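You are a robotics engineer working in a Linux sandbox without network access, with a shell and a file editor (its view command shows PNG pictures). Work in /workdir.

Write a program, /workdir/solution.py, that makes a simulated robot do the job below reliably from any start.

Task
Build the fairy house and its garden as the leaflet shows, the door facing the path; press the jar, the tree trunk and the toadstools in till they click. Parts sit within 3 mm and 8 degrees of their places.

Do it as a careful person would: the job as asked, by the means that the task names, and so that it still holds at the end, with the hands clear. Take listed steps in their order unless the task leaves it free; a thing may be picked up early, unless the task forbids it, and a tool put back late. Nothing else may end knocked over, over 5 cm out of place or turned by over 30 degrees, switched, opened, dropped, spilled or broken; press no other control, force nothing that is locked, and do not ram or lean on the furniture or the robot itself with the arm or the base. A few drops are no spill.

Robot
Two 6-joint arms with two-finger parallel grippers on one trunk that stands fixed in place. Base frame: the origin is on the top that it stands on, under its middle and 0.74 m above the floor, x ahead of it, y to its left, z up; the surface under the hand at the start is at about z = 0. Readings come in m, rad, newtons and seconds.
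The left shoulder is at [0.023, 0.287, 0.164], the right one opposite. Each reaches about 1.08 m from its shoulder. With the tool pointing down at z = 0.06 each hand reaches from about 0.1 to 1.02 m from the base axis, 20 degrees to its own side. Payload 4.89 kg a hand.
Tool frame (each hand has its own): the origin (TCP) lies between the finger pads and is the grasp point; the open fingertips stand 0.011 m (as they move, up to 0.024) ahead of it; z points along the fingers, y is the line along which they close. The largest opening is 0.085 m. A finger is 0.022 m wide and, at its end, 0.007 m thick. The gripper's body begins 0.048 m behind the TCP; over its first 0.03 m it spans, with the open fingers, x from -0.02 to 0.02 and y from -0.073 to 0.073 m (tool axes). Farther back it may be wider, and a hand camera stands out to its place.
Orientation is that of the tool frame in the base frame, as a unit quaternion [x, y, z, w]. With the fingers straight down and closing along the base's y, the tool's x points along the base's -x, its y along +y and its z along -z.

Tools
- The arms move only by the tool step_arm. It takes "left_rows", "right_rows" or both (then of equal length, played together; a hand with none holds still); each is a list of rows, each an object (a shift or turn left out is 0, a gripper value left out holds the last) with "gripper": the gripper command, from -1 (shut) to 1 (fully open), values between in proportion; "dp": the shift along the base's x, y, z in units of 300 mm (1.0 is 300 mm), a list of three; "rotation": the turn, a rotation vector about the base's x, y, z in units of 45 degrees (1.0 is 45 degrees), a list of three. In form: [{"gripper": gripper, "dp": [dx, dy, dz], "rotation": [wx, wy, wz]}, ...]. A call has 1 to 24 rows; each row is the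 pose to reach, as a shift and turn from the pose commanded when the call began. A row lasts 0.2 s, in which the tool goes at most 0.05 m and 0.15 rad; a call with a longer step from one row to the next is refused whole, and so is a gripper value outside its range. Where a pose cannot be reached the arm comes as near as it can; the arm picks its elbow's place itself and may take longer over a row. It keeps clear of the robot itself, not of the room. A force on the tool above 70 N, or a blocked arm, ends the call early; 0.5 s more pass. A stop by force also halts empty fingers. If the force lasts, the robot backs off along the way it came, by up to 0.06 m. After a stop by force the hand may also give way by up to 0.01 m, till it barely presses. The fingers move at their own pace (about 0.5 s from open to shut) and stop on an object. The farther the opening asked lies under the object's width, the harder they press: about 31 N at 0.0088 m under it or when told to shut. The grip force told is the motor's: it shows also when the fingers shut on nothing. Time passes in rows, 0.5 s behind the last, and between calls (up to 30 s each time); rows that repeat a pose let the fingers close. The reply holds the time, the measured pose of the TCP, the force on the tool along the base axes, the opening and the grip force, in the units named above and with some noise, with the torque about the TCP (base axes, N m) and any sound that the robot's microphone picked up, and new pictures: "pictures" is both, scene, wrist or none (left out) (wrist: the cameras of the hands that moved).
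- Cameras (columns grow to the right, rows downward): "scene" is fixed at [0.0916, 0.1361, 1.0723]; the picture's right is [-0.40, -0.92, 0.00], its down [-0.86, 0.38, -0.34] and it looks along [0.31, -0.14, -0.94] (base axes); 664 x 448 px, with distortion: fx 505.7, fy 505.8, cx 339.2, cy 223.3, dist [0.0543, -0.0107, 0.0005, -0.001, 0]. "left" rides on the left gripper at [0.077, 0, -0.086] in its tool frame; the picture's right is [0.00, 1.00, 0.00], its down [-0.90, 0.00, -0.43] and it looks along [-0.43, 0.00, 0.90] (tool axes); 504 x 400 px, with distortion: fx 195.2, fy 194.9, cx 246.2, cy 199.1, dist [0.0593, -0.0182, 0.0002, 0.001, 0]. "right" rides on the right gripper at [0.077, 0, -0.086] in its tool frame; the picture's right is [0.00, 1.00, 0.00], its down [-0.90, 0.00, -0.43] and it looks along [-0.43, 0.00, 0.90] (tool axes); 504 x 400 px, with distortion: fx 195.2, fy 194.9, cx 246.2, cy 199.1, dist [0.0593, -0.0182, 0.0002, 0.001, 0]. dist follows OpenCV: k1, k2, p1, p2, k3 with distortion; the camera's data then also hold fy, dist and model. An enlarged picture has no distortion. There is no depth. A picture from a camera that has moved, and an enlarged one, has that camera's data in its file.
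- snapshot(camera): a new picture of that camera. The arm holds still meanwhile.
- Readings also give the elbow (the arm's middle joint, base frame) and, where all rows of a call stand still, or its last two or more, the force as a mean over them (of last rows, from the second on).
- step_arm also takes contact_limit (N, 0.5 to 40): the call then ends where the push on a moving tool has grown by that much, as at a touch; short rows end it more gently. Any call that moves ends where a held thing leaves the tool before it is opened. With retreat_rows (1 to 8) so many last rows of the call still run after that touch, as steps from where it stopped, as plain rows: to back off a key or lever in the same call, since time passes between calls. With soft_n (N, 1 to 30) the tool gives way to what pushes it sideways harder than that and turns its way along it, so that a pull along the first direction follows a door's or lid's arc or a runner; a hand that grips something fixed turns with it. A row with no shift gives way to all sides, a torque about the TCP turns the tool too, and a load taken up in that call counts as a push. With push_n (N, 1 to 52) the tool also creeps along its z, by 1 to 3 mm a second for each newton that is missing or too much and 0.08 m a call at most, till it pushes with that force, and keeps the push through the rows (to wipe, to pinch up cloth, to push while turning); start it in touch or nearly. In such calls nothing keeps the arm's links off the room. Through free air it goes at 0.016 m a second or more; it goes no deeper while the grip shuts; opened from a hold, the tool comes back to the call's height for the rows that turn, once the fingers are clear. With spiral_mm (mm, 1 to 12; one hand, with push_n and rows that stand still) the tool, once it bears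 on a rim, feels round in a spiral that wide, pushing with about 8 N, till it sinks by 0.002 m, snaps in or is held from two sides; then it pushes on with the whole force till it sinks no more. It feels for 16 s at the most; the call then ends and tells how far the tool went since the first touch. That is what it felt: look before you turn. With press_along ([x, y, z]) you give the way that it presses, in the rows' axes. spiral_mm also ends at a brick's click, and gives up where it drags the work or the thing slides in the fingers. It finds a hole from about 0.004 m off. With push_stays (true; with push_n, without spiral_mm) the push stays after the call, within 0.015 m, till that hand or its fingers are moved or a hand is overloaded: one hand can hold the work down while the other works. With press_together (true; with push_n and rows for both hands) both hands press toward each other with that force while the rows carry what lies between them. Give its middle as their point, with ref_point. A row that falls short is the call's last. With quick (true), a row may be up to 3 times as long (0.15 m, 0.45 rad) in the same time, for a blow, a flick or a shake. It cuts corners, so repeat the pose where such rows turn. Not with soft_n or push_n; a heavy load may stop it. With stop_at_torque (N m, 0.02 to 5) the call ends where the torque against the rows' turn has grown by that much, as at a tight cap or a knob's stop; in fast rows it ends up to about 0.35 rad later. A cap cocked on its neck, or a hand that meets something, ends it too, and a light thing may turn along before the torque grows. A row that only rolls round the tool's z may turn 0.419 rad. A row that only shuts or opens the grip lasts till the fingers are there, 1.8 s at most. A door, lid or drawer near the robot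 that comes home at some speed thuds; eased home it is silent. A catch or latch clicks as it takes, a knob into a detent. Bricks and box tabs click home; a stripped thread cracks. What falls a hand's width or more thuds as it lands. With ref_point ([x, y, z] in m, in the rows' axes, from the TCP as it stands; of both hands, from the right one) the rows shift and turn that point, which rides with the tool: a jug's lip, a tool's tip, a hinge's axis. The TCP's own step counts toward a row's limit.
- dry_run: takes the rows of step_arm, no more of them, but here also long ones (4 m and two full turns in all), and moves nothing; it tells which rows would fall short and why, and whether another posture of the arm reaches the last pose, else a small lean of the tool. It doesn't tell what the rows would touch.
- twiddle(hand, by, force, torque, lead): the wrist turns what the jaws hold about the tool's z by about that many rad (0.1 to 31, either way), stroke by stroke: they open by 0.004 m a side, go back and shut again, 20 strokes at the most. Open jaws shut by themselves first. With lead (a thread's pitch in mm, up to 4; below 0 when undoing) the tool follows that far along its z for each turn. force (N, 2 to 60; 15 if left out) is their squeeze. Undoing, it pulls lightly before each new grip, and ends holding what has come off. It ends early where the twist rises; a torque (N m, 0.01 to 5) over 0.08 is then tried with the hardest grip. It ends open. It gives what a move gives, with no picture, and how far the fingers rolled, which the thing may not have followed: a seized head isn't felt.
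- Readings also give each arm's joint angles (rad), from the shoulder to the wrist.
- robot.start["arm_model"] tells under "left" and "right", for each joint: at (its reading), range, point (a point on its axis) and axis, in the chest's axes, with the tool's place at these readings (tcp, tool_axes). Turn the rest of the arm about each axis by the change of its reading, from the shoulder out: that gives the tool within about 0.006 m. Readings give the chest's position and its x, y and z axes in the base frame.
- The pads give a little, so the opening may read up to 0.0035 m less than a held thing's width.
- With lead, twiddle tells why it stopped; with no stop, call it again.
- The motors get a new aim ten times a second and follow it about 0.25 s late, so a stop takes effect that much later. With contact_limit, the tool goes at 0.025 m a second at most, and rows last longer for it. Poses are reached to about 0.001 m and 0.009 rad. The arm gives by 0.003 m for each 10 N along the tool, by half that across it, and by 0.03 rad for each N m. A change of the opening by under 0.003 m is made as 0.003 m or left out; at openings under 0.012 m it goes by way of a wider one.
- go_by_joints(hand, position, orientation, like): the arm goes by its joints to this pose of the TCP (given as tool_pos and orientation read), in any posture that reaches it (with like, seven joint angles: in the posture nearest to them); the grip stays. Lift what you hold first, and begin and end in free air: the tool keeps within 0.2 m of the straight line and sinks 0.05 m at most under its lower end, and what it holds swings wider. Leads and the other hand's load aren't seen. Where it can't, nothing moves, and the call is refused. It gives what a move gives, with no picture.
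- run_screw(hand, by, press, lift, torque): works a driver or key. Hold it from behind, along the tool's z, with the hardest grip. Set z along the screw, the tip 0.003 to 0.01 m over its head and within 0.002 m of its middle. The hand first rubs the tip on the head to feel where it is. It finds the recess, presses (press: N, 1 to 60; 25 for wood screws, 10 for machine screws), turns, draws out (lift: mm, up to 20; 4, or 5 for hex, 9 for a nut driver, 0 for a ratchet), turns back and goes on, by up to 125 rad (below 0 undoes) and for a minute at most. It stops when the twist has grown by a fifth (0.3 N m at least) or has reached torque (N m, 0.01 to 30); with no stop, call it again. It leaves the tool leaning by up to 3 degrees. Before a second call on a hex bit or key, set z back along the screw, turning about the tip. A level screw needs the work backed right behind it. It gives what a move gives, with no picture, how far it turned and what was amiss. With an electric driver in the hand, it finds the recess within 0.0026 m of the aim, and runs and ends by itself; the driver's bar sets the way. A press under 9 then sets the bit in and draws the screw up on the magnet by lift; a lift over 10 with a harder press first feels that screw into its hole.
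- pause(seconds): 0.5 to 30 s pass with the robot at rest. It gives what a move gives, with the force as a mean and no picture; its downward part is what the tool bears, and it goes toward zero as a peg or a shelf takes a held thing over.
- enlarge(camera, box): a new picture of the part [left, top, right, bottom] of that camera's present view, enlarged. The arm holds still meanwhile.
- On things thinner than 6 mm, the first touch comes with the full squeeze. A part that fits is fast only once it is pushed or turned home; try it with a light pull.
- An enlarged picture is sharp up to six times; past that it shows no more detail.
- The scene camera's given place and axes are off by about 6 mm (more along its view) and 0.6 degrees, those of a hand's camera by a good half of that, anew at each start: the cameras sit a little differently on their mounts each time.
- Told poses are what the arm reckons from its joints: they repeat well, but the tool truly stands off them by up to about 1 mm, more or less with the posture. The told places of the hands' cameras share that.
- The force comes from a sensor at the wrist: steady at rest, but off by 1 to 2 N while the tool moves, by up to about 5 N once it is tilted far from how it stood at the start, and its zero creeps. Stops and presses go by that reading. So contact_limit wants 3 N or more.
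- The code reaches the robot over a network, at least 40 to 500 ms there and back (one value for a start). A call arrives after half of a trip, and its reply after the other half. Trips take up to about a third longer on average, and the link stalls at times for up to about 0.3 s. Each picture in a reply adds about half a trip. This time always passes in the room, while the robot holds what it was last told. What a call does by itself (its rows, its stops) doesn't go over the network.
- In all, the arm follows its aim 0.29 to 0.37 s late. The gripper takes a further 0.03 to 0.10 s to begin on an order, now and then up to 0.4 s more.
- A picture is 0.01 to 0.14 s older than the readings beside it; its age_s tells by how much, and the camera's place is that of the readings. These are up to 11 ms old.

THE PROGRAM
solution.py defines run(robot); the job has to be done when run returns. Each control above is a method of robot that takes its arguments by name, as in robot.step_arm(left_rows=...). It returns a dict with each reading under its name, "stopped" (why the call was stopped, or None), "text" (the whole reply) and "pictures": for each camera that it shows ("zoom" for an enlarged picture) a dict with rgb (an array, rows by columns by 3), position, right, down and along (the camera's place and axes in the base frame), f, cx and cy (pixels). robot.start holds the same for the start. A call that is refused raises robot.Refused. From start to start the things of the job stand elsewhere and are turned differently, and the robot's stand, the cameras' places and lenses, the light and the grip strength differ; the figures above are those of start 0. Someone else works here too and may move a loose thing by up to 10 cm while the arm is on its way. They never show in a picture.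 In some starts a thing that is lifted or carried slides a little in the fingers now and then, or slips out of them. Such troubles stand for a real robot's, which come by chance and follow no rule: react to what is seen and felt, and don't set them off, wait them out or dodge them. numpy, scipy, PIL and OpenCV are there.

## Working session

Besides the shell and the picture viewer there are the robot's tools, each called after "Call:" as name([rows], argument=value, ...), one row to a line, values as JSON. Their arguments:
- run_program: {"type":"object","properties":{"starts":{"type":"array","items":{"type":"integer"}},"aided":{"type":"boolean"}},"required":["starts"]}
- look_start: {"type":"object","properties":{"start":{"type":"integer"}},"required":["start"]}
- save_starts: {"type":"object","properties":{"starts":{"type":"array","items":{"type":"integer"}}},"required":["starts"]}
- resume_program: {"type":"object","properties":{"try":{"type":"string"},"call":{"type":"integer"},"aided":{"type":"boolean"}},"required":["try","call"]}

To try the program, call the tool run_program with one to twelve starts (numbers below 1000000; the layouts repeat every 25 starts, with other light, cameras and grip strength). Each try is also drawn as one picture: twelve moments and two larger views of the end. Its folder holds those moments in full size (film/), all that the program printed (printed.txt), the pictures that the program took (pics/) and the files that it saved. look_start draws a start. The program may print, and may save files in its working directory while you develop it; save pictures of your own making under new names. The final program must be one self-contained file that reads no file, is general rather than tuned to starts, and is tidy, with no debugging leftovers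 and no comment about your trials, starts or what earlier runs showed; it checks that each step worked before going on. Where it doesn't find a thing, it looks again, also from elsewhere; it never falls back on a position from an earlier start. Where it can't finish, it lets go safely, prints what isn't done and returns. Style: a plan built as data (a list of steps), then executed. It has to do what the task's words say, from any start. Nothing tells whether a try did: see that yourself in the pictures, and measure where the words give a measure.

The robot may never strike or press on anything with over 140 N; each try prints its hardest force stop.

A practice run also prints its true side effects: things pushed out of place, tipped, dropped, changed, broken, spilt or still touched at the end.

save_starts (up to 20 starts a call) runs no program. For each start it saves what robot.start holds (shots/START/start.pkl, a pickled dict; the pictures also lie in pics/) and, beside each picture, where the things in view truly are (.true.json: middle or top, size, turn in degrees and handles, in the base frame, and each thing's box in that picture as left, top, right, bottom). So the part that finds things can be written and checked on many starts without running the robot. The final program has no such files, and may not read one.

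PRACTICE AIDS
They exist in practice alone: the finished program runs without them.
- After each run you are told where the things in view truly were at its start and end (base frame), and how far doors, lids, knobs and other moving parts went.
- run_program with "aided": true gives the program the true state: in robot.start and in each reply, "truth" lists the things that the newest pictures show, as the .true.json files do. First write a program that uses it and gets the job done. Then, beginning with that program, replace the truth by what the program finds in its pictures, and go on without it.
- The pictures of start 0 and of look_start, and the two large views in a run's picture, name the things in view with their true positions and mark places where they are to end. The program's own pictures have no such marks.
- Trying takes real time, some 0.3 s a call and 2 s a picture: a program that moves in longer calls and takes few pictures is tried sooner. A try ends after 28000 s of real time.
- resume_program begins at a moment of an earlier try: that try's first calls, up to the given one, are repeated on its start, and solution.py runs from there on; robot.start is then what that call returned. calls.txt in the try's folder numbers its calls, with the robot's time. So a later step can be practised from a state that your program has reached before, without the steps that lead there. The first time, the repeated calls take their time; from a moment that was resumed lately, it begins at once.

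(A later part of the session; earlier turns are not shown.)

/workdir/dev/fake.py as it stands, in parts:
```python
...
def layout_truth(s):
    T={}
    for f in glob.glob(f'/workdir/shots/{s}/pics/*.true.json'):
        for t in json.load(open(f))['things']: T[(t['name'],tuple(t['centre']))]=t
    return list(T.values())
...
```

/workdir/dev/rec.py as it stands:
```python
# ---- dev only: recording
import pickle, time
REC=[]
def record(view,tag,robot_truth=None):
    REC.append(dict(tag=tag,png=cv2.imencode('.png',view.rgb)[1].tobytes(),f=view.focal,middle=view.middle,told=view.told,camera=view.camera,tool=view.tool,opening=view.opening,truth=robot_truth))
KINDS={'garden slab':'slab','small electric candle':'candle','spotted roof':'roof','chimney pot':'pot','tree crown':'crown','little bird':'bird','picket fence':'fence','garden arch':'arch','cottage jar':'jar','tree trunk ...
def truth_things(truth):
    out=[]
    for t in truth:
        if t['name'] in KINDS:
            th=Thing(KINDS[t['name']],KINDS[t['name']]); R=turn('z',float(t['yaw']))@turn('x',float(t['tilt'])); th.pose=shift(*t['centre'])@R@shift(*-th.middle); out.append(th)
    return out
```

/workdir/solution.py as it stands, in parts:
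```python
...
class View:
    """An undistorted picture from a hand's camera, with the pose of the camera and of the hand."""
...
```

Call:
run_program(starts=[0,1,2,3,6,7,8,9,10,13,16,21], aided=true)

```text
start 0: the program ran to its end; ended at 124 s after 86 calls; force stops 0; side effects: none; picture: runs/011_start0/film.png
truly, at the start (base frame, m): garden slab middle [0.428, 0.013, 0.016], turned -91.0 degrees; small electric candle middle [0.326, 0.21, 0.037], turned -3.0 degrees; spotted roof middle [0.413, 0.331, 0.043], turned 96.0 degrees; chimney pot middle [0.263, 0.373, 0.022], turned 119.0 degrees; tree crown middle [0.301, 0.331, 0.037], turned 96.0 degrees; little bird middle [0.337, 0.281, 0.024], turned -84.0 degrees; picket fence middle [0.262, -0.221, 0.029], turned -91.0 degrees; picket fence middle [0.26, -0.315, 0.029], turned -91.0 degrees; picket fence middle [0.317, -0.222, 0.029], turned -91.0 degrees; picket fence middle [0.315, -0.316, 0.029], turned -91.0 degrees; garden arch middle [0.436, -0.272, 0.042], turned -91.0 degrees; cottage jar middle [0.444, 0.233, 0.047], turned 136.0 degrees; tree trunk middle [0.378, 0.21, 0.043], turned 96.0 degrees; toadstool middle [0.307, -0.151, 0.01], turned 124.0 degrees; toadstool middle [0.505, -0.231, 0.01], turned -46.0 degrees; toadstool middle [0.375, -0.333, 0.028], turned 89.0 degrees
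truly, at the end (base frame, m): garden slab middle [0.428, 0.013, 0.016], turned -91.0 degrees; small electric candle middle [0.326, 0.21, 0.037], turned -3.0 degrees; spotted roof middle [0.413, 0.331, 0.043], turned 96.0 degrees; chimney pot middle [0.263, 0.373, 0.022], turned 119.0 degrees; tree crown middle [0.301, 0.331, 0.037], turned 96.0 degrees; little bird middle [0.337, 0.281, 0.024], turned -84.0 degrees; picket fence middle [0.262, -0.221, 0.029], turned -91.0 degrees; picket fence middle [0.26, -0.315, 0.029], turned -91.0 degrees; picket fence middle [0.317, -0.222, 0.029], turned -91.0 degrees; picket fence middle [0.315, -0.316, 0.029], turned -91.0 degrees; garden arch middle [0.436, -0.272, 0.042], turned -91.0 degrees; cottage jar middle [0.444, 0.233, 0.047], turned 136.0 degrees; tree trunk middle [0.378, 0.21, 0.043], turned 96.0 degrees; toadstool middle [0.307, -0.151, 0.01], turned 124.0 degrees; toadstool middle [0.505, -0.231, 0.01], turned -46.0 degrees; toadstool middle [0.375, -0.333, 0.028], turned 89.0 degrees
no cal left 0
no cal right 0
41 pictures, t 124.2

start 1: the program ran to its end; ended at 159 s after 100 calls; force stops 0; side effects: none; picture: runs/011_start1/film.png
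truly, at the start (base frame, m): garden slab middle [0.297, 0.136, 0.016], turned -5.0 degrees; small electric candle middle [0.193, 0.345, 0.037], turned 86.0 degrees; spotted roof middle [0.338, 0.441, 0.043], turned 86.0 degrees; chimney pot middle [0.177, 0.401, 0.022], turned 86.0 degrees; tree crown middle [0.227, 0.461, 0.037], turned 86.0 degrees; little bird middle [0.254, 0.405, 0.024], turned -94.0 degrees; picket fence middle [0.175, -0.068, 0.029], turned -90.0 degrees; picket fence middle [0.175, -0.162, 0.029], turned -90.0 degrees; picket fence middle [0.23, -0.068, 0.029], turned -90.0 degrees; picket fence middle [0.23, -0.162, 0.029], turned -90.0 degrees; garden arch middle [0.35, -0.115, 0.042], turned -90.0 degrees; cottage jar middle [0.344, 0.348, 0.057], turned -59.0 degrees; tree trunk middle [0.282, 0.328, 0.043], turned 86.0 degrees; toadstool middle [0.459, -0.111, 0.01], turned 15.0 degrees; toadstool middle [0.29, -0.115, 0.028], turned 90.0 degrees; toadstool middle [0.267, -0.281, 0.01], turned -44.0 degrees
truly, at the end (base frame, m): garden slab middle [0.297, 0.136, 0.016], turned -5.0 degrees; spotted roof middle [0.338, 0.441, 0.043], turned 86.0 degrees; picket fence middle [0.175, -0.068, 0.029], turned -90.0 degrees; picket fence middle [0.175, -0.162, 0.029], turned -90.0 degrees; picket fence middle [0.23, -0.068, 0.029], turned -90.0 degrees; picket fence middle [0.23, -0.162, 0.029], turned -90.0 degrees; garden arch middle [0.35, -0.115, 0.042], turned -90.0 degrees; cottage jar middle [0.344, 0.348, 0.057], turned -59.0 degrees; tree trunk middle [0.282, 0.328, 0.043], turned 86.0 degrees; toadstool middle [0.459, -0.111, 0.01], turned 15.0 degrees; toadstool middle [0.29, -0.115, 0.028], turned 90.0 degrees; toadstool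 middle [0.267, -0.281, 0.01], turned -44.0 degrees; yellow t-shirt middle [0.483, 0.719, 0.032], its own corners (two of the hem, then the upper outer ends) [[0.404, 0.715, 0.001], [0.476, 0.723, 0.001], [0.532, 0.621, 0.001], [0.428, 0.796, 0.001]], the middle of its top edge [0.567, 0.696, 0.005], 21% lying open; house board middle [0.273, 0.399, 0.009], turned -94.0 degrees
43 pictures, t 158.4

start 2: the program ran to its end; ended at 135 s after 92 calls; force stops 0; side effects: none; picture: runs/011_start2/film.png
truly, at the start (base frame, m): garden slab middle [0.345, 0.0, 0.016], turned -90.0 degrees; small electric candle middle [0.266, 0.201, 0.037], turned 90.0 degrees; spotted roof middle [0.377, 0.312, 0.043], turned 90.0 degrees; chimney pot middle [0.22, 0.26, 0.022], turned 90.0 degrees; tree crown middle [0.265, 0.323, 0.037], turned 90.0 degrees; little bird middle [0.184, 0.451, 0.008], turned -130.0 degrees; picket fence middle [0.225, -0.218, 0.029], turned -90.0 degrees; picket fence middle [0.225, -0.312, 0.029], turned -90.0 degrees; picket fence middle [0.28, -0.218, 0.029], turned -90.0 degrees; picket fence middle [0.28, -0.312, 0.029], turned -90.0 degrees; garden arch middle [0.4, -0.265, 0.042], turned -90.0 degrees; cottage jar middle [0.458, 0.117, 0.039], turned -76.0 degrees; tree trunk middle [0.33, 0.195, 0.043], turned 90.0 degrees; toadstool middle [0.34, -0.203, 0.028], turned 90.0 degrees; toadstool middle [0.4, -0.144, 0.01], turned 132.0 degrees; toadstool middle [0.323, -0.405, 0.01], turned -144.0 degrees
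truly, at the end (base frame, m): garden slab middle [0.345, 0.0, 0.016], turned -90.0 degrees; small electric candle middle [0.266, 0.201, 0.037], turned 90.0 degrees; spotted roof middle [0.377, 0.312, 0.043], turned 90.0 degrees; chimney pot middle [0.22, 0.26, 0.022], turned 90.0 degrees; tree crown middle [0.265, 0.323, 0.037], turned 90.0 degrees; picket fence middle [0.225, -0.218, 0.029], turned -90.0 degrees; picket fence middle [0.225, -0.312, 0.029], turned -90.0 degrees; picket fence middle [0.28, -0.218, 0.029], turned -90.0 degrees; picket fence middle [0.28, -0.312, 0.029], turned -90.0 degrees; garden arch middle [0.4, -0.265, 0.042], turned -90.0 degrees; cottage jar middle [0.458, 0.117, 0.039], turned -76.0 degrees; tree trunk middle [0.33, 0.195, 0.043], turned 90.0 degrees; toadstool middle [0.34, -0.203, 0.028], turned 90.0 degrees; toadstool middle [0.4, -0.144, 0.01], turned 132.0 degrees; toadstool middle [0.323, -0.405, 0.01], turned -144.0 degrees; yellow t-shirt middle [0.533, 0.57, 0.032], its own corners (two of the hem, then the upper outer ends) [[0.454, 0.565, 0.001], [0.526, 0.573, 0.001], [0.582, 0.471, 0.001], [0.478, 0.647, 0.001]], the middle of its top edge [0.617, 0.546, 0.005], 21% lying open
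43 pictures, t 134.6

start 3: the program ran to its end; ended at 150 s after 95 calls; force stops 0; side effects: none; picture: runs/011_start3/film.png
truly, at the start (base frame, m): garden slab middle [0.395, 0.1, 0.016], turned -90.0 degrees; small electric candle middle [0.333, 0.294, 0.037], turned -156.0 degrees; spotted roof middle [0.424, 0.42, 0.043], turned 93.0 degrees; chimney pot middle [0.271, 0.36, 0.022], turned 93.0 degrees; tree crown middle [0.312, 0.425, 0.037], turned 93.0 degrees; little bird middle [0.346, 0.374, 0.024], turned -87.0 degrees; picket fence middle [0.27, -0.118, 0.029], turned -93.0 degrees; picket fence middle [0.264, -0.212, 0.029], turned -93.0 degrees; picket fence middle [0.325, -0.122, 0.029], turned -93.0 degrees; picket fence middle [0.319, -0.215, 0.029], turned -93.0 degrees; garden arch middle [0.442, -0.175, 0.042], turned -93.0 degrees; cottage jar middle [0.517, 0.275, 0.028], turned -40.0 degrees; tree trunk middle [0.384, 0.301, 0.043], turned 93.0 degrees; toadstool middle [0.316, -0.054, 0.017], turned 136.0 degrees; toadstool middle [0.506, -0.128, 0.01], turned 33.0 degrees; toadstool middle [0.509, -0.212, 0.01], turned -83.0 degrees
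truly, at the end (base frame, m): garden slab middle [0.395, 0.1, 0.016], turned -90.0 degrees; small electric candle middle [0.354, 0.316, 0.037], turned -154.0 degrees; spotted roof middle [0.424, 0.42, 0.043], turned 93.0 degrees; chimney pot middle [0.271, 0.36, 0.022], turned 93.0 degrees; tree crown middle [0.312, 0.425, 0.037], turned 93.0 degrees; little bird middle [0.346, 0.374, 0.024], turned -87.0 degrees; picket fence middle [0.27, -0.118, 0.029], turned -93.0 degrees; picket fence middle [0.264, -0.212, 0.029], turned -93.0 degrees; picket fence middle [0.325, -0.122, 0.029], turned -93.0 degrees; picket fence middle [0.319, -0.215, 0.029], turned -93.0 degrees; garden arch middle [0.442, -0.175, 0.042], turned -93.0 degrees; cottage jar middle [0.517, 0.275, 0.028], turned -40.0 degrees; tree trunk middle [0.384, 0.301, 0.043], turned 93.0 degrees; toadstool middle [0.316, -0.054, 0.017], turned 136.0 degrees; toadstool middle [0.506, -0.128, 0.01], turned 33.0 degrees; toadstool middle [0.509, -0.212, 0.01], turned -83.0 degrees
43 pictures, t 149.5

start 6: the program ran to its end; ended at 130 s after 91 calls; force stops 0; side effects: none; picture: runs/011_start6/film.png
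truly, at the start (base frame, m): garden slab middle [0.393, 0.175, 0.016], turned -91.0 degrees; small electric candle middle [0.322, 0.42, 0.037], turned 158.0 degrees; spotted roof middle [0.419, 0.476, 0.043], turned 90.0 degrees; chimney pot middle [0.262, 0.424, 0.022], turned 90.0 degrees; tree crown middle [0.307, 0.487, 0.037], turned 90.0 degrees; little bird middle [0.498, 0.448, 0.017], turned 25.0 degrees; picket fence middle [0.275, -0.068, 0.029], turned -90.0 degrees; picket fence middle [0.275, -0.162, 0.029], turned -90.0 degrees; picket fence middle [0.33, -0.068, 0.029], turned -90.0 degrees; picket fence middle [0.33, -0.162, 0.029], turned -90.0 degrees; garden arch middle [0.45, -0.115, 0.042], turned -90.0 degrees; cottage jar middle [0.452, 0.377, 0.047], turned 33.0 degrees; tree trunk middle [0.372, 0.359, 0.043], turned 90.0 degrees; toadstool middle [0.385, 0.029, 0.021], turned 90.0 degrees; toadstool middle [0.3, -0.251, 0.01], turned -147.0 degrees; toadstool middle [0.512, -0.109, 0.01], turned 45.0 degrees
truly, at the end (base frame, m): garden slab middle [0.393, 0.175, 0.016], turned -91.0 degrees; small electric candle middle [0.322, 0.42, 0.037], turned 158.0 degrees; spotted roof middle [0.419, 0.476, 0.043], turned 90.0 degrees; chimney pot middle [0.262, 0.424, 0.022], turned 90.0 degrees; tree crown middle [0.307, 0.487, 0.037], turned 90.0 degrees; little bird middle [0.498, 0.448, 0.017], turned 25.0 degrees; picket fence middle [0.275, -0.068, 0.029], turned -90.0 degrees; picket fence middle [0.275, -0.162, 0.029], turned -90.0 degrees; picket fence middle [0.33, -0.068, 0.029], turned -90.0 degrees; picket fence middle [0.33, -0.162, 0.029], turned -90.0 degrees; garden arch middle [0.45, -0.115, 0.042], turned -90.0 degrees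; cottage jar middle [0.452, 0.377, 0.047], turned 33.0 degrees; tree trunk middle [0.372, 0.359, 0.043], turned 90.0 degrees; toadstool middle [0.385, 0.029, 0.021], turned 90.0 degrees; toadstool middle [0.3, -0.251, 0.01], turned -147.0 degrees; toadstool middle [0.512, -0.109, 0.01], turned 45.0 degrees
43 pictures, t 130.2

start 7: the program ran to its end; ended at 137 s after 91 calls; force stops 0; side effects: none; picture: runs/011_start7/film.png
truly, at the start (base frame, m): garden slab middle [0.417, 0.137, 0.016], turned 95.0 degrees; small electric candle middle [0.25, 0.332, 0.037], turned -44.0 degrees; spotted roof middle [0.413, 0.445, 0.043], turned 92.0 degrees; chimney pot middle [0.33, 0.528, 0.015], turned -25.0 degrees; tree crown middle [0.301, 0.452, 0.037], turned 92.0 degrees; little bird middle [0.334, 0.4, 0.024], turned -88.0 degrees; picket fence middle [0.275, -0.068, 0.029], turned -90.0 degrees; picket fence middle [0.275, -0.162, 0.029], turned -90.0 degrees; picket fence middle [0.33, -0.068, 0.029], turned -90.0 degrees; picket fence middle [0.33, -0.162, 0.029], turned -90.0 degrees; garden arch middle [0.45, -0.115, 0.042], turned -90.0 degrees; cottage jar middle [0.446, 0.34, 0.047], turned 27.0 degrees; tree trunk middle [0.37, 0.326, 0.043], turned 92.0 degrees; toadstool middle [0.5, -0.178, 0.016], turned -12.0 degrees; toadstool middle [0.531, -0.087, 0.01], turned -77.0 degrees; toadstool middle [0.427, -0.267, 0.01], turned 31.0 degrees
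truly, at the end (base frame, m): garden slab middle [0.417, 0.137, 0.016], turned 95.0 degrees; small electric candle middle [0.25, 0.332, 0.037], turned -44.0 degrees; spotted roof middle [0.413, 0.445, 0.043], turned 92.0 degrees; chimney pot middle [0.33, 0.528, 0.015], turned -25.0 degrees; tree crown middle [0.301, 0.452, 0.037], turned 92.0 degrees; little bird middle [0.334, 0.4, 0.024], turned -88.0 degrees; picket fence middle [0.275, -0.162, 0.029], turned -90.0 degrees; picket fence middle [0.33, -0.068, 0.029], turned -90.0 degrees; picket fence middle [0.33, -0.162, 0.029], turned -90.0 degrees; garden arch middle [0.45, -0.115, 0.042], turned -90.0 degrees; cottage jar middle [0.446, 0.34, 0.047], turned 27.0 degrees; tree trunk middle [0.37, 0.326, 0.043], turned 92.0 degrees; toadstool middle [0.5, -0.178, 0.016], turned -12.0 degrees; toadstool middle [0.531, -0.087, 0.01], turned -77.0 degrees; toadstool middle [0.427, -0.267, 0.01], turned 31.0 degrees; house board middle [0.353, 0.396, 0.009], turned -88.0 degrees
43 pictures, t 137.2

start 8: the program ran to its end; ended at 134 s after 92 calls; force stops 0; side effects: none; picture: runs/011_start8/film.png
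truly, at the start (base frame, m): garden slab middle [0.395, 0.15, 0.016], turned -90.0 degrees; small electric candle middle [0.331, 0.403, 0.037], turned 10.0 degrees; spotted roof middle [0.434, 0.477, 0.043], turned 82.0 degrees; chimney pot middle [0.34, 0.324, 0.008], turned 172.0 degrees; tree crown middle [0.325, 0.503, 0.037], turned 82.0 degrees; little bird middle [0.348, 0.446, 0.024], turned -98.0 degrees; picket fence middle [0.275, -0.068, 0.029], turned -90.0 degrees; picket fence middle [0.275, -0.162, 0.029], turned -90.0 degrees; picket fence middle [0.33, -0.068, 0.029], turned -90.0 degrees; picket fence middle [0.33, -0.162, 0.029], turned -90.0 degrees; garden arch middle [0.45, -0.115, 0.042], turned -90.0 degrees; cottage jar middle [0.457, 0.335, 0.047], turned 131.0 degrees; tree trunk middle [0.371, 0.367, 0.043], turned 82.0 degrees; toadstool middle [0.361, 0.015, 0.022], turned 67.0 degrees; toadstool middle [0.495, -0.046, 0.01], turned -68.0 degrees; toadstool middle [0.399, -0.233, 0.01], turned -122.0 degrees
truly, at the end (base frame, m): garden slab middle [0.395, 0.15, 0.016], turned -90.0 degrees; small electric candle middle [0.331, 0.403, 0.037], turned 10.0 degrees; spotted roof middle [0.434, 0.477, 0.043], turned 82.0 degrees; chimney pot middle [0.34, 0.324, 0.008], turned 172.0 degrees; tree crown middle [0.325, 0.503, 0.037], turned 82.0 degrees; little bird middle [0.348, 0.446, 0.024], turned -98.0 degrees; picket fence middle [0.275, -0.068, 0.029], turned -90.0 degrees; picket fence middle [0.275, -0.162, 0.029], turned -90.0 degrees; picket fence middle [0.33, -0.068, 0.029], turned -90.0 degrees; picket fence middle [0.33, -0.162, 0.029], turned -90.0 degrees; garden arch middle [0.45, -0.115, 0.042], turned -90.0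 degrees; cottage jar middle [0.457, 0.335, 0.047], turned 131.0 degrees; tree trunk middle [0.371, 0.367, 0.043], turned 82.0 degrees; toadstool middle [0.361, 0.015, 0.022], turned 67.0 degrees; toadstool middle [0.495, -0.046, 0.01], turned -68.0 degrees; toadstool middle [0.399, -0.233, 0.01], turned -122.0 degrees
43 pictures, t 133.9

start 9: the program ran to its end; ended at 167 s after 97 calls; force stops 0; side effects: none; picture: runs/011_start9/film.png
truly, at the start (base frame, m): garden slab middle [0.365, -0.058, 0.016], turned -85.0 degrees; small electric candle middle [0.243, 0.191, 0.037], turned 87.0 degrees; spotted roof middle [0.377, 0.262, 0.043], turned 90.0 degrees; chimney pot middle [0.23, 0.089, 0.008], turned -18.0 degrees; tree crown middle [0.265, 0.273, 0.037], turned 90.0 degrees; little bird middle [0.256, 0.325, 0.017], turned 139.0 degrees; picket fence middle [0.225, -0.268, 0.029], turned -90.0 degrees; picket fence middle [0.225, -0.362, 0.029], turned -90.0 degrees; picket fence middle [0.28, -0.268, 0.029], turned -90.0 degrees; picket fence middle [0.28, -0.362, 0.029], turned -90.0 degrees; garden arch middle [0.4, -0.315, 0.042], turned -90.0 degrees; cottage jar middle [0.486, 0.17, 0.029], turned -2.0 degrees; tree trunk middle [0.33, 0.145, 0.043], turned 90.0 degrees; toadstool middle [0.54, -0.333, 0.01], turned 49.0 degrees; toadstool middle [0.34, -0.315, 0.028], turned 90.0 degrees; toadstool middle [0.451, -0.347, 0.01], turned -72.0 degrees
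truly, at the end (base frame, m): garden slab middle [0.365, -0.058, 0.016], turned -85.0 degrees; small electric candle middle [0.243, 0.191, 0.037], turned 87.0 degrees; spotted roof middle [0.377, 0.262, 0.043], turned 90.0 degrees; chimney pot middle [0.23, 0.089, 0.008], turned -18.0 degrees; tree crown middle [0.265, 0.273, 0.037], turned 90.0 degrees; little bird middle [0.256, 0.325, 0.017], turned 139.0 degrees; picket fence middle [0.225, -0.268, 0.029], turned -90.0 degrees; picket fence middle [0.225, -0.362, 0.029], turned -90.0 degrees; picket fence middle [0.28, -0.268, 0.029], turned -90.0 degrees; picket fence middle [0.28, -0.362, 0.029], turned -90.0 degrees; garden arch middle [0.4, -0.315, 0.042], turned -90.0 degrees; cottage jar middle [0.486, 0.17, 0.029], turned -2.0 degrees; tree trunk middle [0.33, 0.145, 0.043], turned 90.0 degrees; toadstool middle [0.54, -0.333, 0.01], turned 49.0 degrees; toadstool middle [0.34, -0.315, 0.028], turned 90.0 degrees; toadstool middle [0.451, -0.347, 0.01], turned -72.0 degrees
43 pictures, t 167.1

start 10: the program ran to its end; ended at 155 s after 93 calls; force stops 0; side effects: none; picture: runs/011_start10/film.png
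truly, at the start (base frame, m): garden slab middle [0.345, -0.05, 0.016], turned -90.0 degrees; small electric candle middle [0.21, 0.148, 0.037], turned 58.0 degrees; spotted roof middle [0.377, 0.262, 0.043], turned 90.0 degrees; chimney pot middle [0.285, 0.326, 0.015], turned 162.0 degrees; tree crown middle [0.265, 0.273, 0.037], turned 90.0 degrees; little bird middle [0.295, 0.103, 0.017], turned 113.0 degrees; picket fence middle [0.225, -0.268, 0.029], turned -90.0 degrees; picket fence middle [0.225, -0.362, 0.029], turned -90.0 degrees; picket fence middle [0.28, -0.268, 0.029], turned -90.0 degrees; picket fence middle [0.28, -0.362, 0.029], turned -90.0 degrees; garden arch middle [0.4, -0.315, 0.042], turned -90.0 degrees; cottage jar middle [0.402, 0.117, 0.047], turned -40.0 degrees; tree trunk middle [0.33, 0.145, 0.043], turned 90.0 degrees; toadstool middle [0.289, -0.435, 0.01], turned 35.0 degrees; toadstool middle [0.327, -0.2, 0.016], turned 85.0 degrees; toadstool middle [0.485, -0.373, 0.01], turned -27.0 degrees
truly, at the end (base frame, m): garden slab middle [0.345, -0.05, 0.016], turned -90.0 degrees; small electric candle middle [0.21, 0.148, 0.037], turned 58.0 degrees; spotted roof middle [0.377, 0.262, 0.043], turned 90.0 degrees; chimney pot middle [0.285, 0.326, 0.015], turned 162.0 degrees; tree crown middle [0.265, 0.273, 0.037], turned 90.0 degrees; little bird middle [0.295, 0.103, 0.017], turned 113.0 degrees; picket fence middle [0.225, -0.268, 0.029], turned -90.0 degrees; picket fence middle [0.225, -0.362, 0.029], turned -90.0 degrees; picket fence middle [0.28, -0.268, 0.029], turned -90.0 degrees; picket fence middle [0.28, -0.362, 0.029], turned -90.0 degrees; garden arch middle [0.4, -0.315, 0.042], turned -90.0 degrees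; cottage jar middle [0.402, 0.117, 0.047], turned -40.0 degrees; tree trunk middle [0.33, 0.145, 0.043], turned 90.0 degrees; toadstool middle [0.289, -0.435, 0.01], turned 35.0 degrees; toadstool middle [0.327, -0.2, 0.016], turned 85.0 degrees; toadstool middle [0.485, -0.373, 0.01], turned -27.0 degrees
43 pictures, t 154.4

start 13: the program ran to its end; ended at 122 s after 87 calls; force stops 0; side effects: none; picture: runs/011_start13/film.png
truly, at the start (base frame, m): garden slab middle [0.448, 0.099, 0.016], turned 89.0 degrees; small electric candle middle [0.237, 0.274, 0.037], turned 94.0 degrees; spotted roof middle [0.384, 0.414, 0.043], turned 91.0 degrees; chimney pot middle [0.329, 0.252, 0.015], turned -14.0 degrees; tree crown middle [0.272, 0.424, 0.037], turned 91.0 degrees; little bird middle [0.286, 0.485, 0.008], turned -146.0 degrees; picket fence middle [0.275, -0.118, 0.029], turned -90.0 degrees; picket fence middle [0.275, -0.212, 0.029], turned -90.0 degrees; picket fence middle [0.33, -0.118, 0.029], turned -90.0 degrees; picket fence middle [0.33, -0.212, 0.029], turned -90.0 degrees; garden arch middle [0.45, -0.165, 0.042], turned -90.0 degrees; cottage jar middle [0.434, 0.317, 0.047], turned 0.0 degrees; tree trunk middle [0.338, 0.296, 0.043], turned 91.0 degrees; toadstool middle [0.437, -0.052, 0.01], turned 12.0 degrees; toadstool middle [0.364, -0.326, 0.01], turned -38.0 degrees; toadstool middle [0.39, -0.227, 0.028], turned 90.0 degrees
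truly, at the end (base frame, m): garden slab middle [0.448, 0.099, 0.016], turned 89.0 degrees; small electric candle middle [0.237, 0.274, 0.037], turned 94.0 degrees; spotted roof middle [0.384, 0.414, 0.043], turned 91.0 degrees; chimney pot middle [0.329, 0.252, 0.015], turned -14.0 degrees; tree crown middle [0.272, 0.424, 0.037], turned 91.0 degrees; little bird middle [0.286, 0.485, 0.008], turned -146.0 degrees; picket fence middle [0.275, -0.118, 0.029], turned -90.0 degrees; picket fence middle [0.275, -0.212, 0.029], turned -90.0 degrees; picket fence middle [0.33, -0.118, 0.029], turned -90.0 degrees; picket fence middle [0.33, -0.212, 0.029], turned -90.0 degrees; garden arch middle [0.45, -0.165, 0.042], turned -90.0 degrees; cottage jar middle [0.434, 0.317, 0.047], turned 0.0 degrees; tree trunk middle [0.338, 0.296, 0.043], turned 91.0 degrees; toadstool middle [0.437, -0.052, 0.01], turned 12.0 degrees; toadstool middle [0.364, -0.326, 0.01], turned -38.0 degrees; toadstool middle [0.39, -0.227, 0.028], turned 90.0 degrees
no cal left 0
no cal right 0
41 pictures, t 121.8

start 16: the program ran to its end; ended at 150 s after 96 calls; force stops 0; side effects: none; picture: runs/011_start16/film.png
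truly, at the start (base frame, m): garden slab middle [0.276, 0.004, 0.016], turned -92.0 degrees; small electric candle middle [0.185, 0.182, 0.037], turned 161.0 degrees; spotted roof middle [0.327, 0.312, 0.043], turned 90.0 degrees; chimney pot middle [0.318, 0.154, 0.015], turned -32.0 degrees; tree crown middle [0.215, 0.323, 0.037], turned 90.0 degrees; little bird middle [0.229, 0.374, 0.017], turned -156.0 degrees; picket fence middle [0.175, -0.218, 0.029], turned -90.0 degrees; picket fence middle [0.175, -0.312, 0.029], turned -90.0 degrees; picket fence middle [0.23, -0.218, 0.029], turned -90.0 degrees; picket fence middle [0.23, -0.312, 0.029], turned -90.0 degrees; garden arch middle [0.35, -0.265, 0.042], turned -90.0 degrees; cottage jar middle [0.429, 0.22, 0.029], turned -7.0 degrees; tree trunk middle [0.28, 0.195, 0.043], turned 90.0 degrees; toadstool middle [0.52, -0.313, 0.01], turned 40.0 degrees; toadstool middle [0.4, -0.256, 0.016], turned -5.0 degrees; toadstool middle [0.269, -0.144, 0.01], turned 133.0 degrees
truly, at the end (base frame, m): garden slab middle [0.276, 0.004, 0.016], turned -92.0 degrees; small electric candle middle [0.185, 0.182, 0.037], turned 161.0 degrees; spotted roof middle [0.327, 0.312, 0.043], turned 90.0 degrees; chimney pot middle [0.318, 0.154, 0.015], turned -32.0 degrees; tree crown middle [0.215, 0.323, 0.037], turned 90.0 degrees; picket fence middle [0.175, -0.218, 0.029], turned -90.0 degrees; picket fence middle [0.175, -0.312, 0.029], turned -90.0 degrees; picket fence middle [0.23, -0.218, 0.029], turned -90.0 degrees; picket fence middle [0.23, -0.312, 0.029], turned -90.0 degrees; garden arch middle [0.35, -0.265, 0.042], turned -90.0 degrees; cottage jar middle [0.429, 0.22, 0.029], turned -7.0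 degrees; tree trunk middle [0.28, 0.195, 0.043], turned 90.0 degrees; toadstool middle [0.52, -0.313, 0.01], turned 40.0 degrees; toadstool middle [0.4, -0.256, 0.016], turned -5.0 degrees; toadstool middle [0.269, -0.144, 0.01], turned 133.0 degrees; yellow t-shirt middle [0.483, 0.569, 0.032], its own corners (two of the hem, then the upper outer ends) [[0.404, 0.565, 0.001], [0.476, 0.573, 0.001], [0.532, 0.471, 0.001], [0.428, 0.646, 0.001]], the middle of its top edge [0.567, 0.546, 0.005], 21% lying open
43 pictures, t 149.7

start 21: the program ran to its end; ended at 150 s after 86 calls; force stops 0; side effects: none; picture: runs/011_start21/film.png
truly, at the start (base frame, m): garden slab middle [0.4, 0.058, 0.016], turned -88.0 degrees; small electric candle middle [0.276, 0.216, 0.037], turned -89.0 degrees; spotted roof middle [0.426, 0.357, 0.043], turned 91.0 degrees; chimney pot middle [0.27, 0.302, 0.022], turned 91.0 degrees; tree crown middle [0.314, 0.366, 0.037], turned 91.0 degrees; little bird middle [0.366, 0.43, 0.009], turned -156.0 degrees; picket fence middle [0.263, -0.174, 0.029], turned -90.0 degrees; picket fence middle [0.318, -0.174, 0.029], turned -90.0 degrees; picket fence middle [0.318, -0.268, 0.029], turned -90.0 degrees; garden arch middle [0.438, -0.22, 0.042], turned -90.0 degrees; cottage jar middle [0.441, 0.266, 0.057], turned -54.0 degrees; tree trunk middle [0.382, 0.239, 0.043], turned 91.0 degrees; toadstool middle [0.317, -0.103, 0.01], turned -94.0 degrees; toadstool middle [0.464, -0.108, 0.01], turned -118.0 degrees; toadstool middle [0.461, -0.335, 0.01], turned -131.0 degrees; fairy house leaflet middle [0.608, 0.017, 0.133], turned -89.0 degrees
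truly, at the end (base frame, m): garden slab middle [0.4, 0.058, 0.016], turned -88.0 degrees; spotted roof middle [0.426, 0.357, 0.043], turned 91.0 degrees; chimney pot middle [0.27, 0.302, 0.022], turned 91.0 degrees; tree crown middle [0.314, 0.366, 0.037], turned 91.0 degrees; little bird middle [0.366, 0.43, 0.009], turned -156.0 degrees; picket fence middle [0.263, -0.174, 0.029], turned -90.0 degrees; picket fence middle [0.263, -0.268, 0.029], turned -90.0 degrees; picket fence middle [0.318, -0.174, 0.029], turned -90.0 degrees; picket fence middle [0.318, -0.268, 0.029], turned -90.0 degrees; garden arch middle [0.438, -0.22, 0.042], turned -90.0 degrees; cottage jar middle [0.441, 0.266, 0.057], turned -54.0 degrees; tree trunk middle [0.382, 0.239, 0.043], turned 91.0 degrees; toadstool middle [0.317, -0.103, 0.01], turned -94.0 degrees; toadstool middle [0.464, -0.108, 0.01], turned -118.0 degrees; toadstool middle [0.461, -0.335, 0.01], turned -131.0 degrees; yellow t-shirt middle [0.583, 0.619, 0.032], its own corners (two of the hem, then the upper outer ends) [[0.504, 0.615, 0.001], [0.576, 0.623, 0.001], [0.632, 0.521, 0.001], [0.528, 0.696, 0.001]], the middle of its top edge [0.667, 0.596, 0.005], 21% lying open
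41 pictures, t 150.2
```

```bash
cd /workdir
cat > dev/load.py <<'E'
import pickle,glob,sys,cv2,numpy as np
sys.path.insert(0,'/workdir'); sys.path.insert(0,'/workdir/dev')
from solution import *
def load(path):
    d=pickle.load(open(path+'/rec.pkl','rb')); out=[]
    for r in d['rec']:
        T=r['told']; v=View(dict(rgb=cv2.imdecode(np.frombuffer(r['png'],'u1'),1),f=r['f'],cx=r['middle'][0],cy=r['middle'][1],position=T[:3,3],right=T[:3,0],down=T[:3,1],along=T[:3,2]),inv(T)@r['camera'],r['tool'],r['opening'])
        v.tag=r['tag']; v.hand=v.tag.split()[-1]; v.truth=r.get('truth'); v.rec=r; out.append(v)
    return out,d['truth']
def montage(ims,cols,scale=1,out='/workdir/dev/a.png',tags=None):
    o=[]
    for i,im in enumerate(ims):
        im=np.ascontiguousarray(im[:,:,::-1])
        if scale!=1: im=cv2.resize(im,None,fx=scale,fy=scale,interpolation=cv2.INTER_AREA if scale<1 else cv2.INTER_CUBIC)
        if tags: cv2.putText(im,tags[i],(2,11),0,0.4,(0,255,255),1)
        o.append(im)
    H=max(i.shape[0] for i in o); W=max(i.shape[1] for i in o)
    o=[cv2.copyMakeBorder(i,0,H-i.shape[0],0,W-i.shape[1],0) for i in o]
    while len(o)%cols: o.append(np.zeros_like(o[0]))
    cv2.imwrite(out,np.vstack([np.hstack(o[i:i+cols]) for i in range(0,len(o),cols)]))
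STARTS=[0,1,2,3,6,7,8,9,10,13,16,21]
E
python3 - <<'E'
import sys; sys.path.insert(0,'dev')
from load import *
V,t=load('runs/011_start2')
montage([v.rgb for v in V],8,0.4,tags=[v.tag for v in V])
ims=[]
for s in STARTS:
    V,t=load(f'runs/011_start{s}'); ims+= [V[0].rgb,[v for v in V if v.tag=='survey right'][0].rgb]
montage(ims,6,0.53,'dev/b.png')
E
```

```text
(no output)
```

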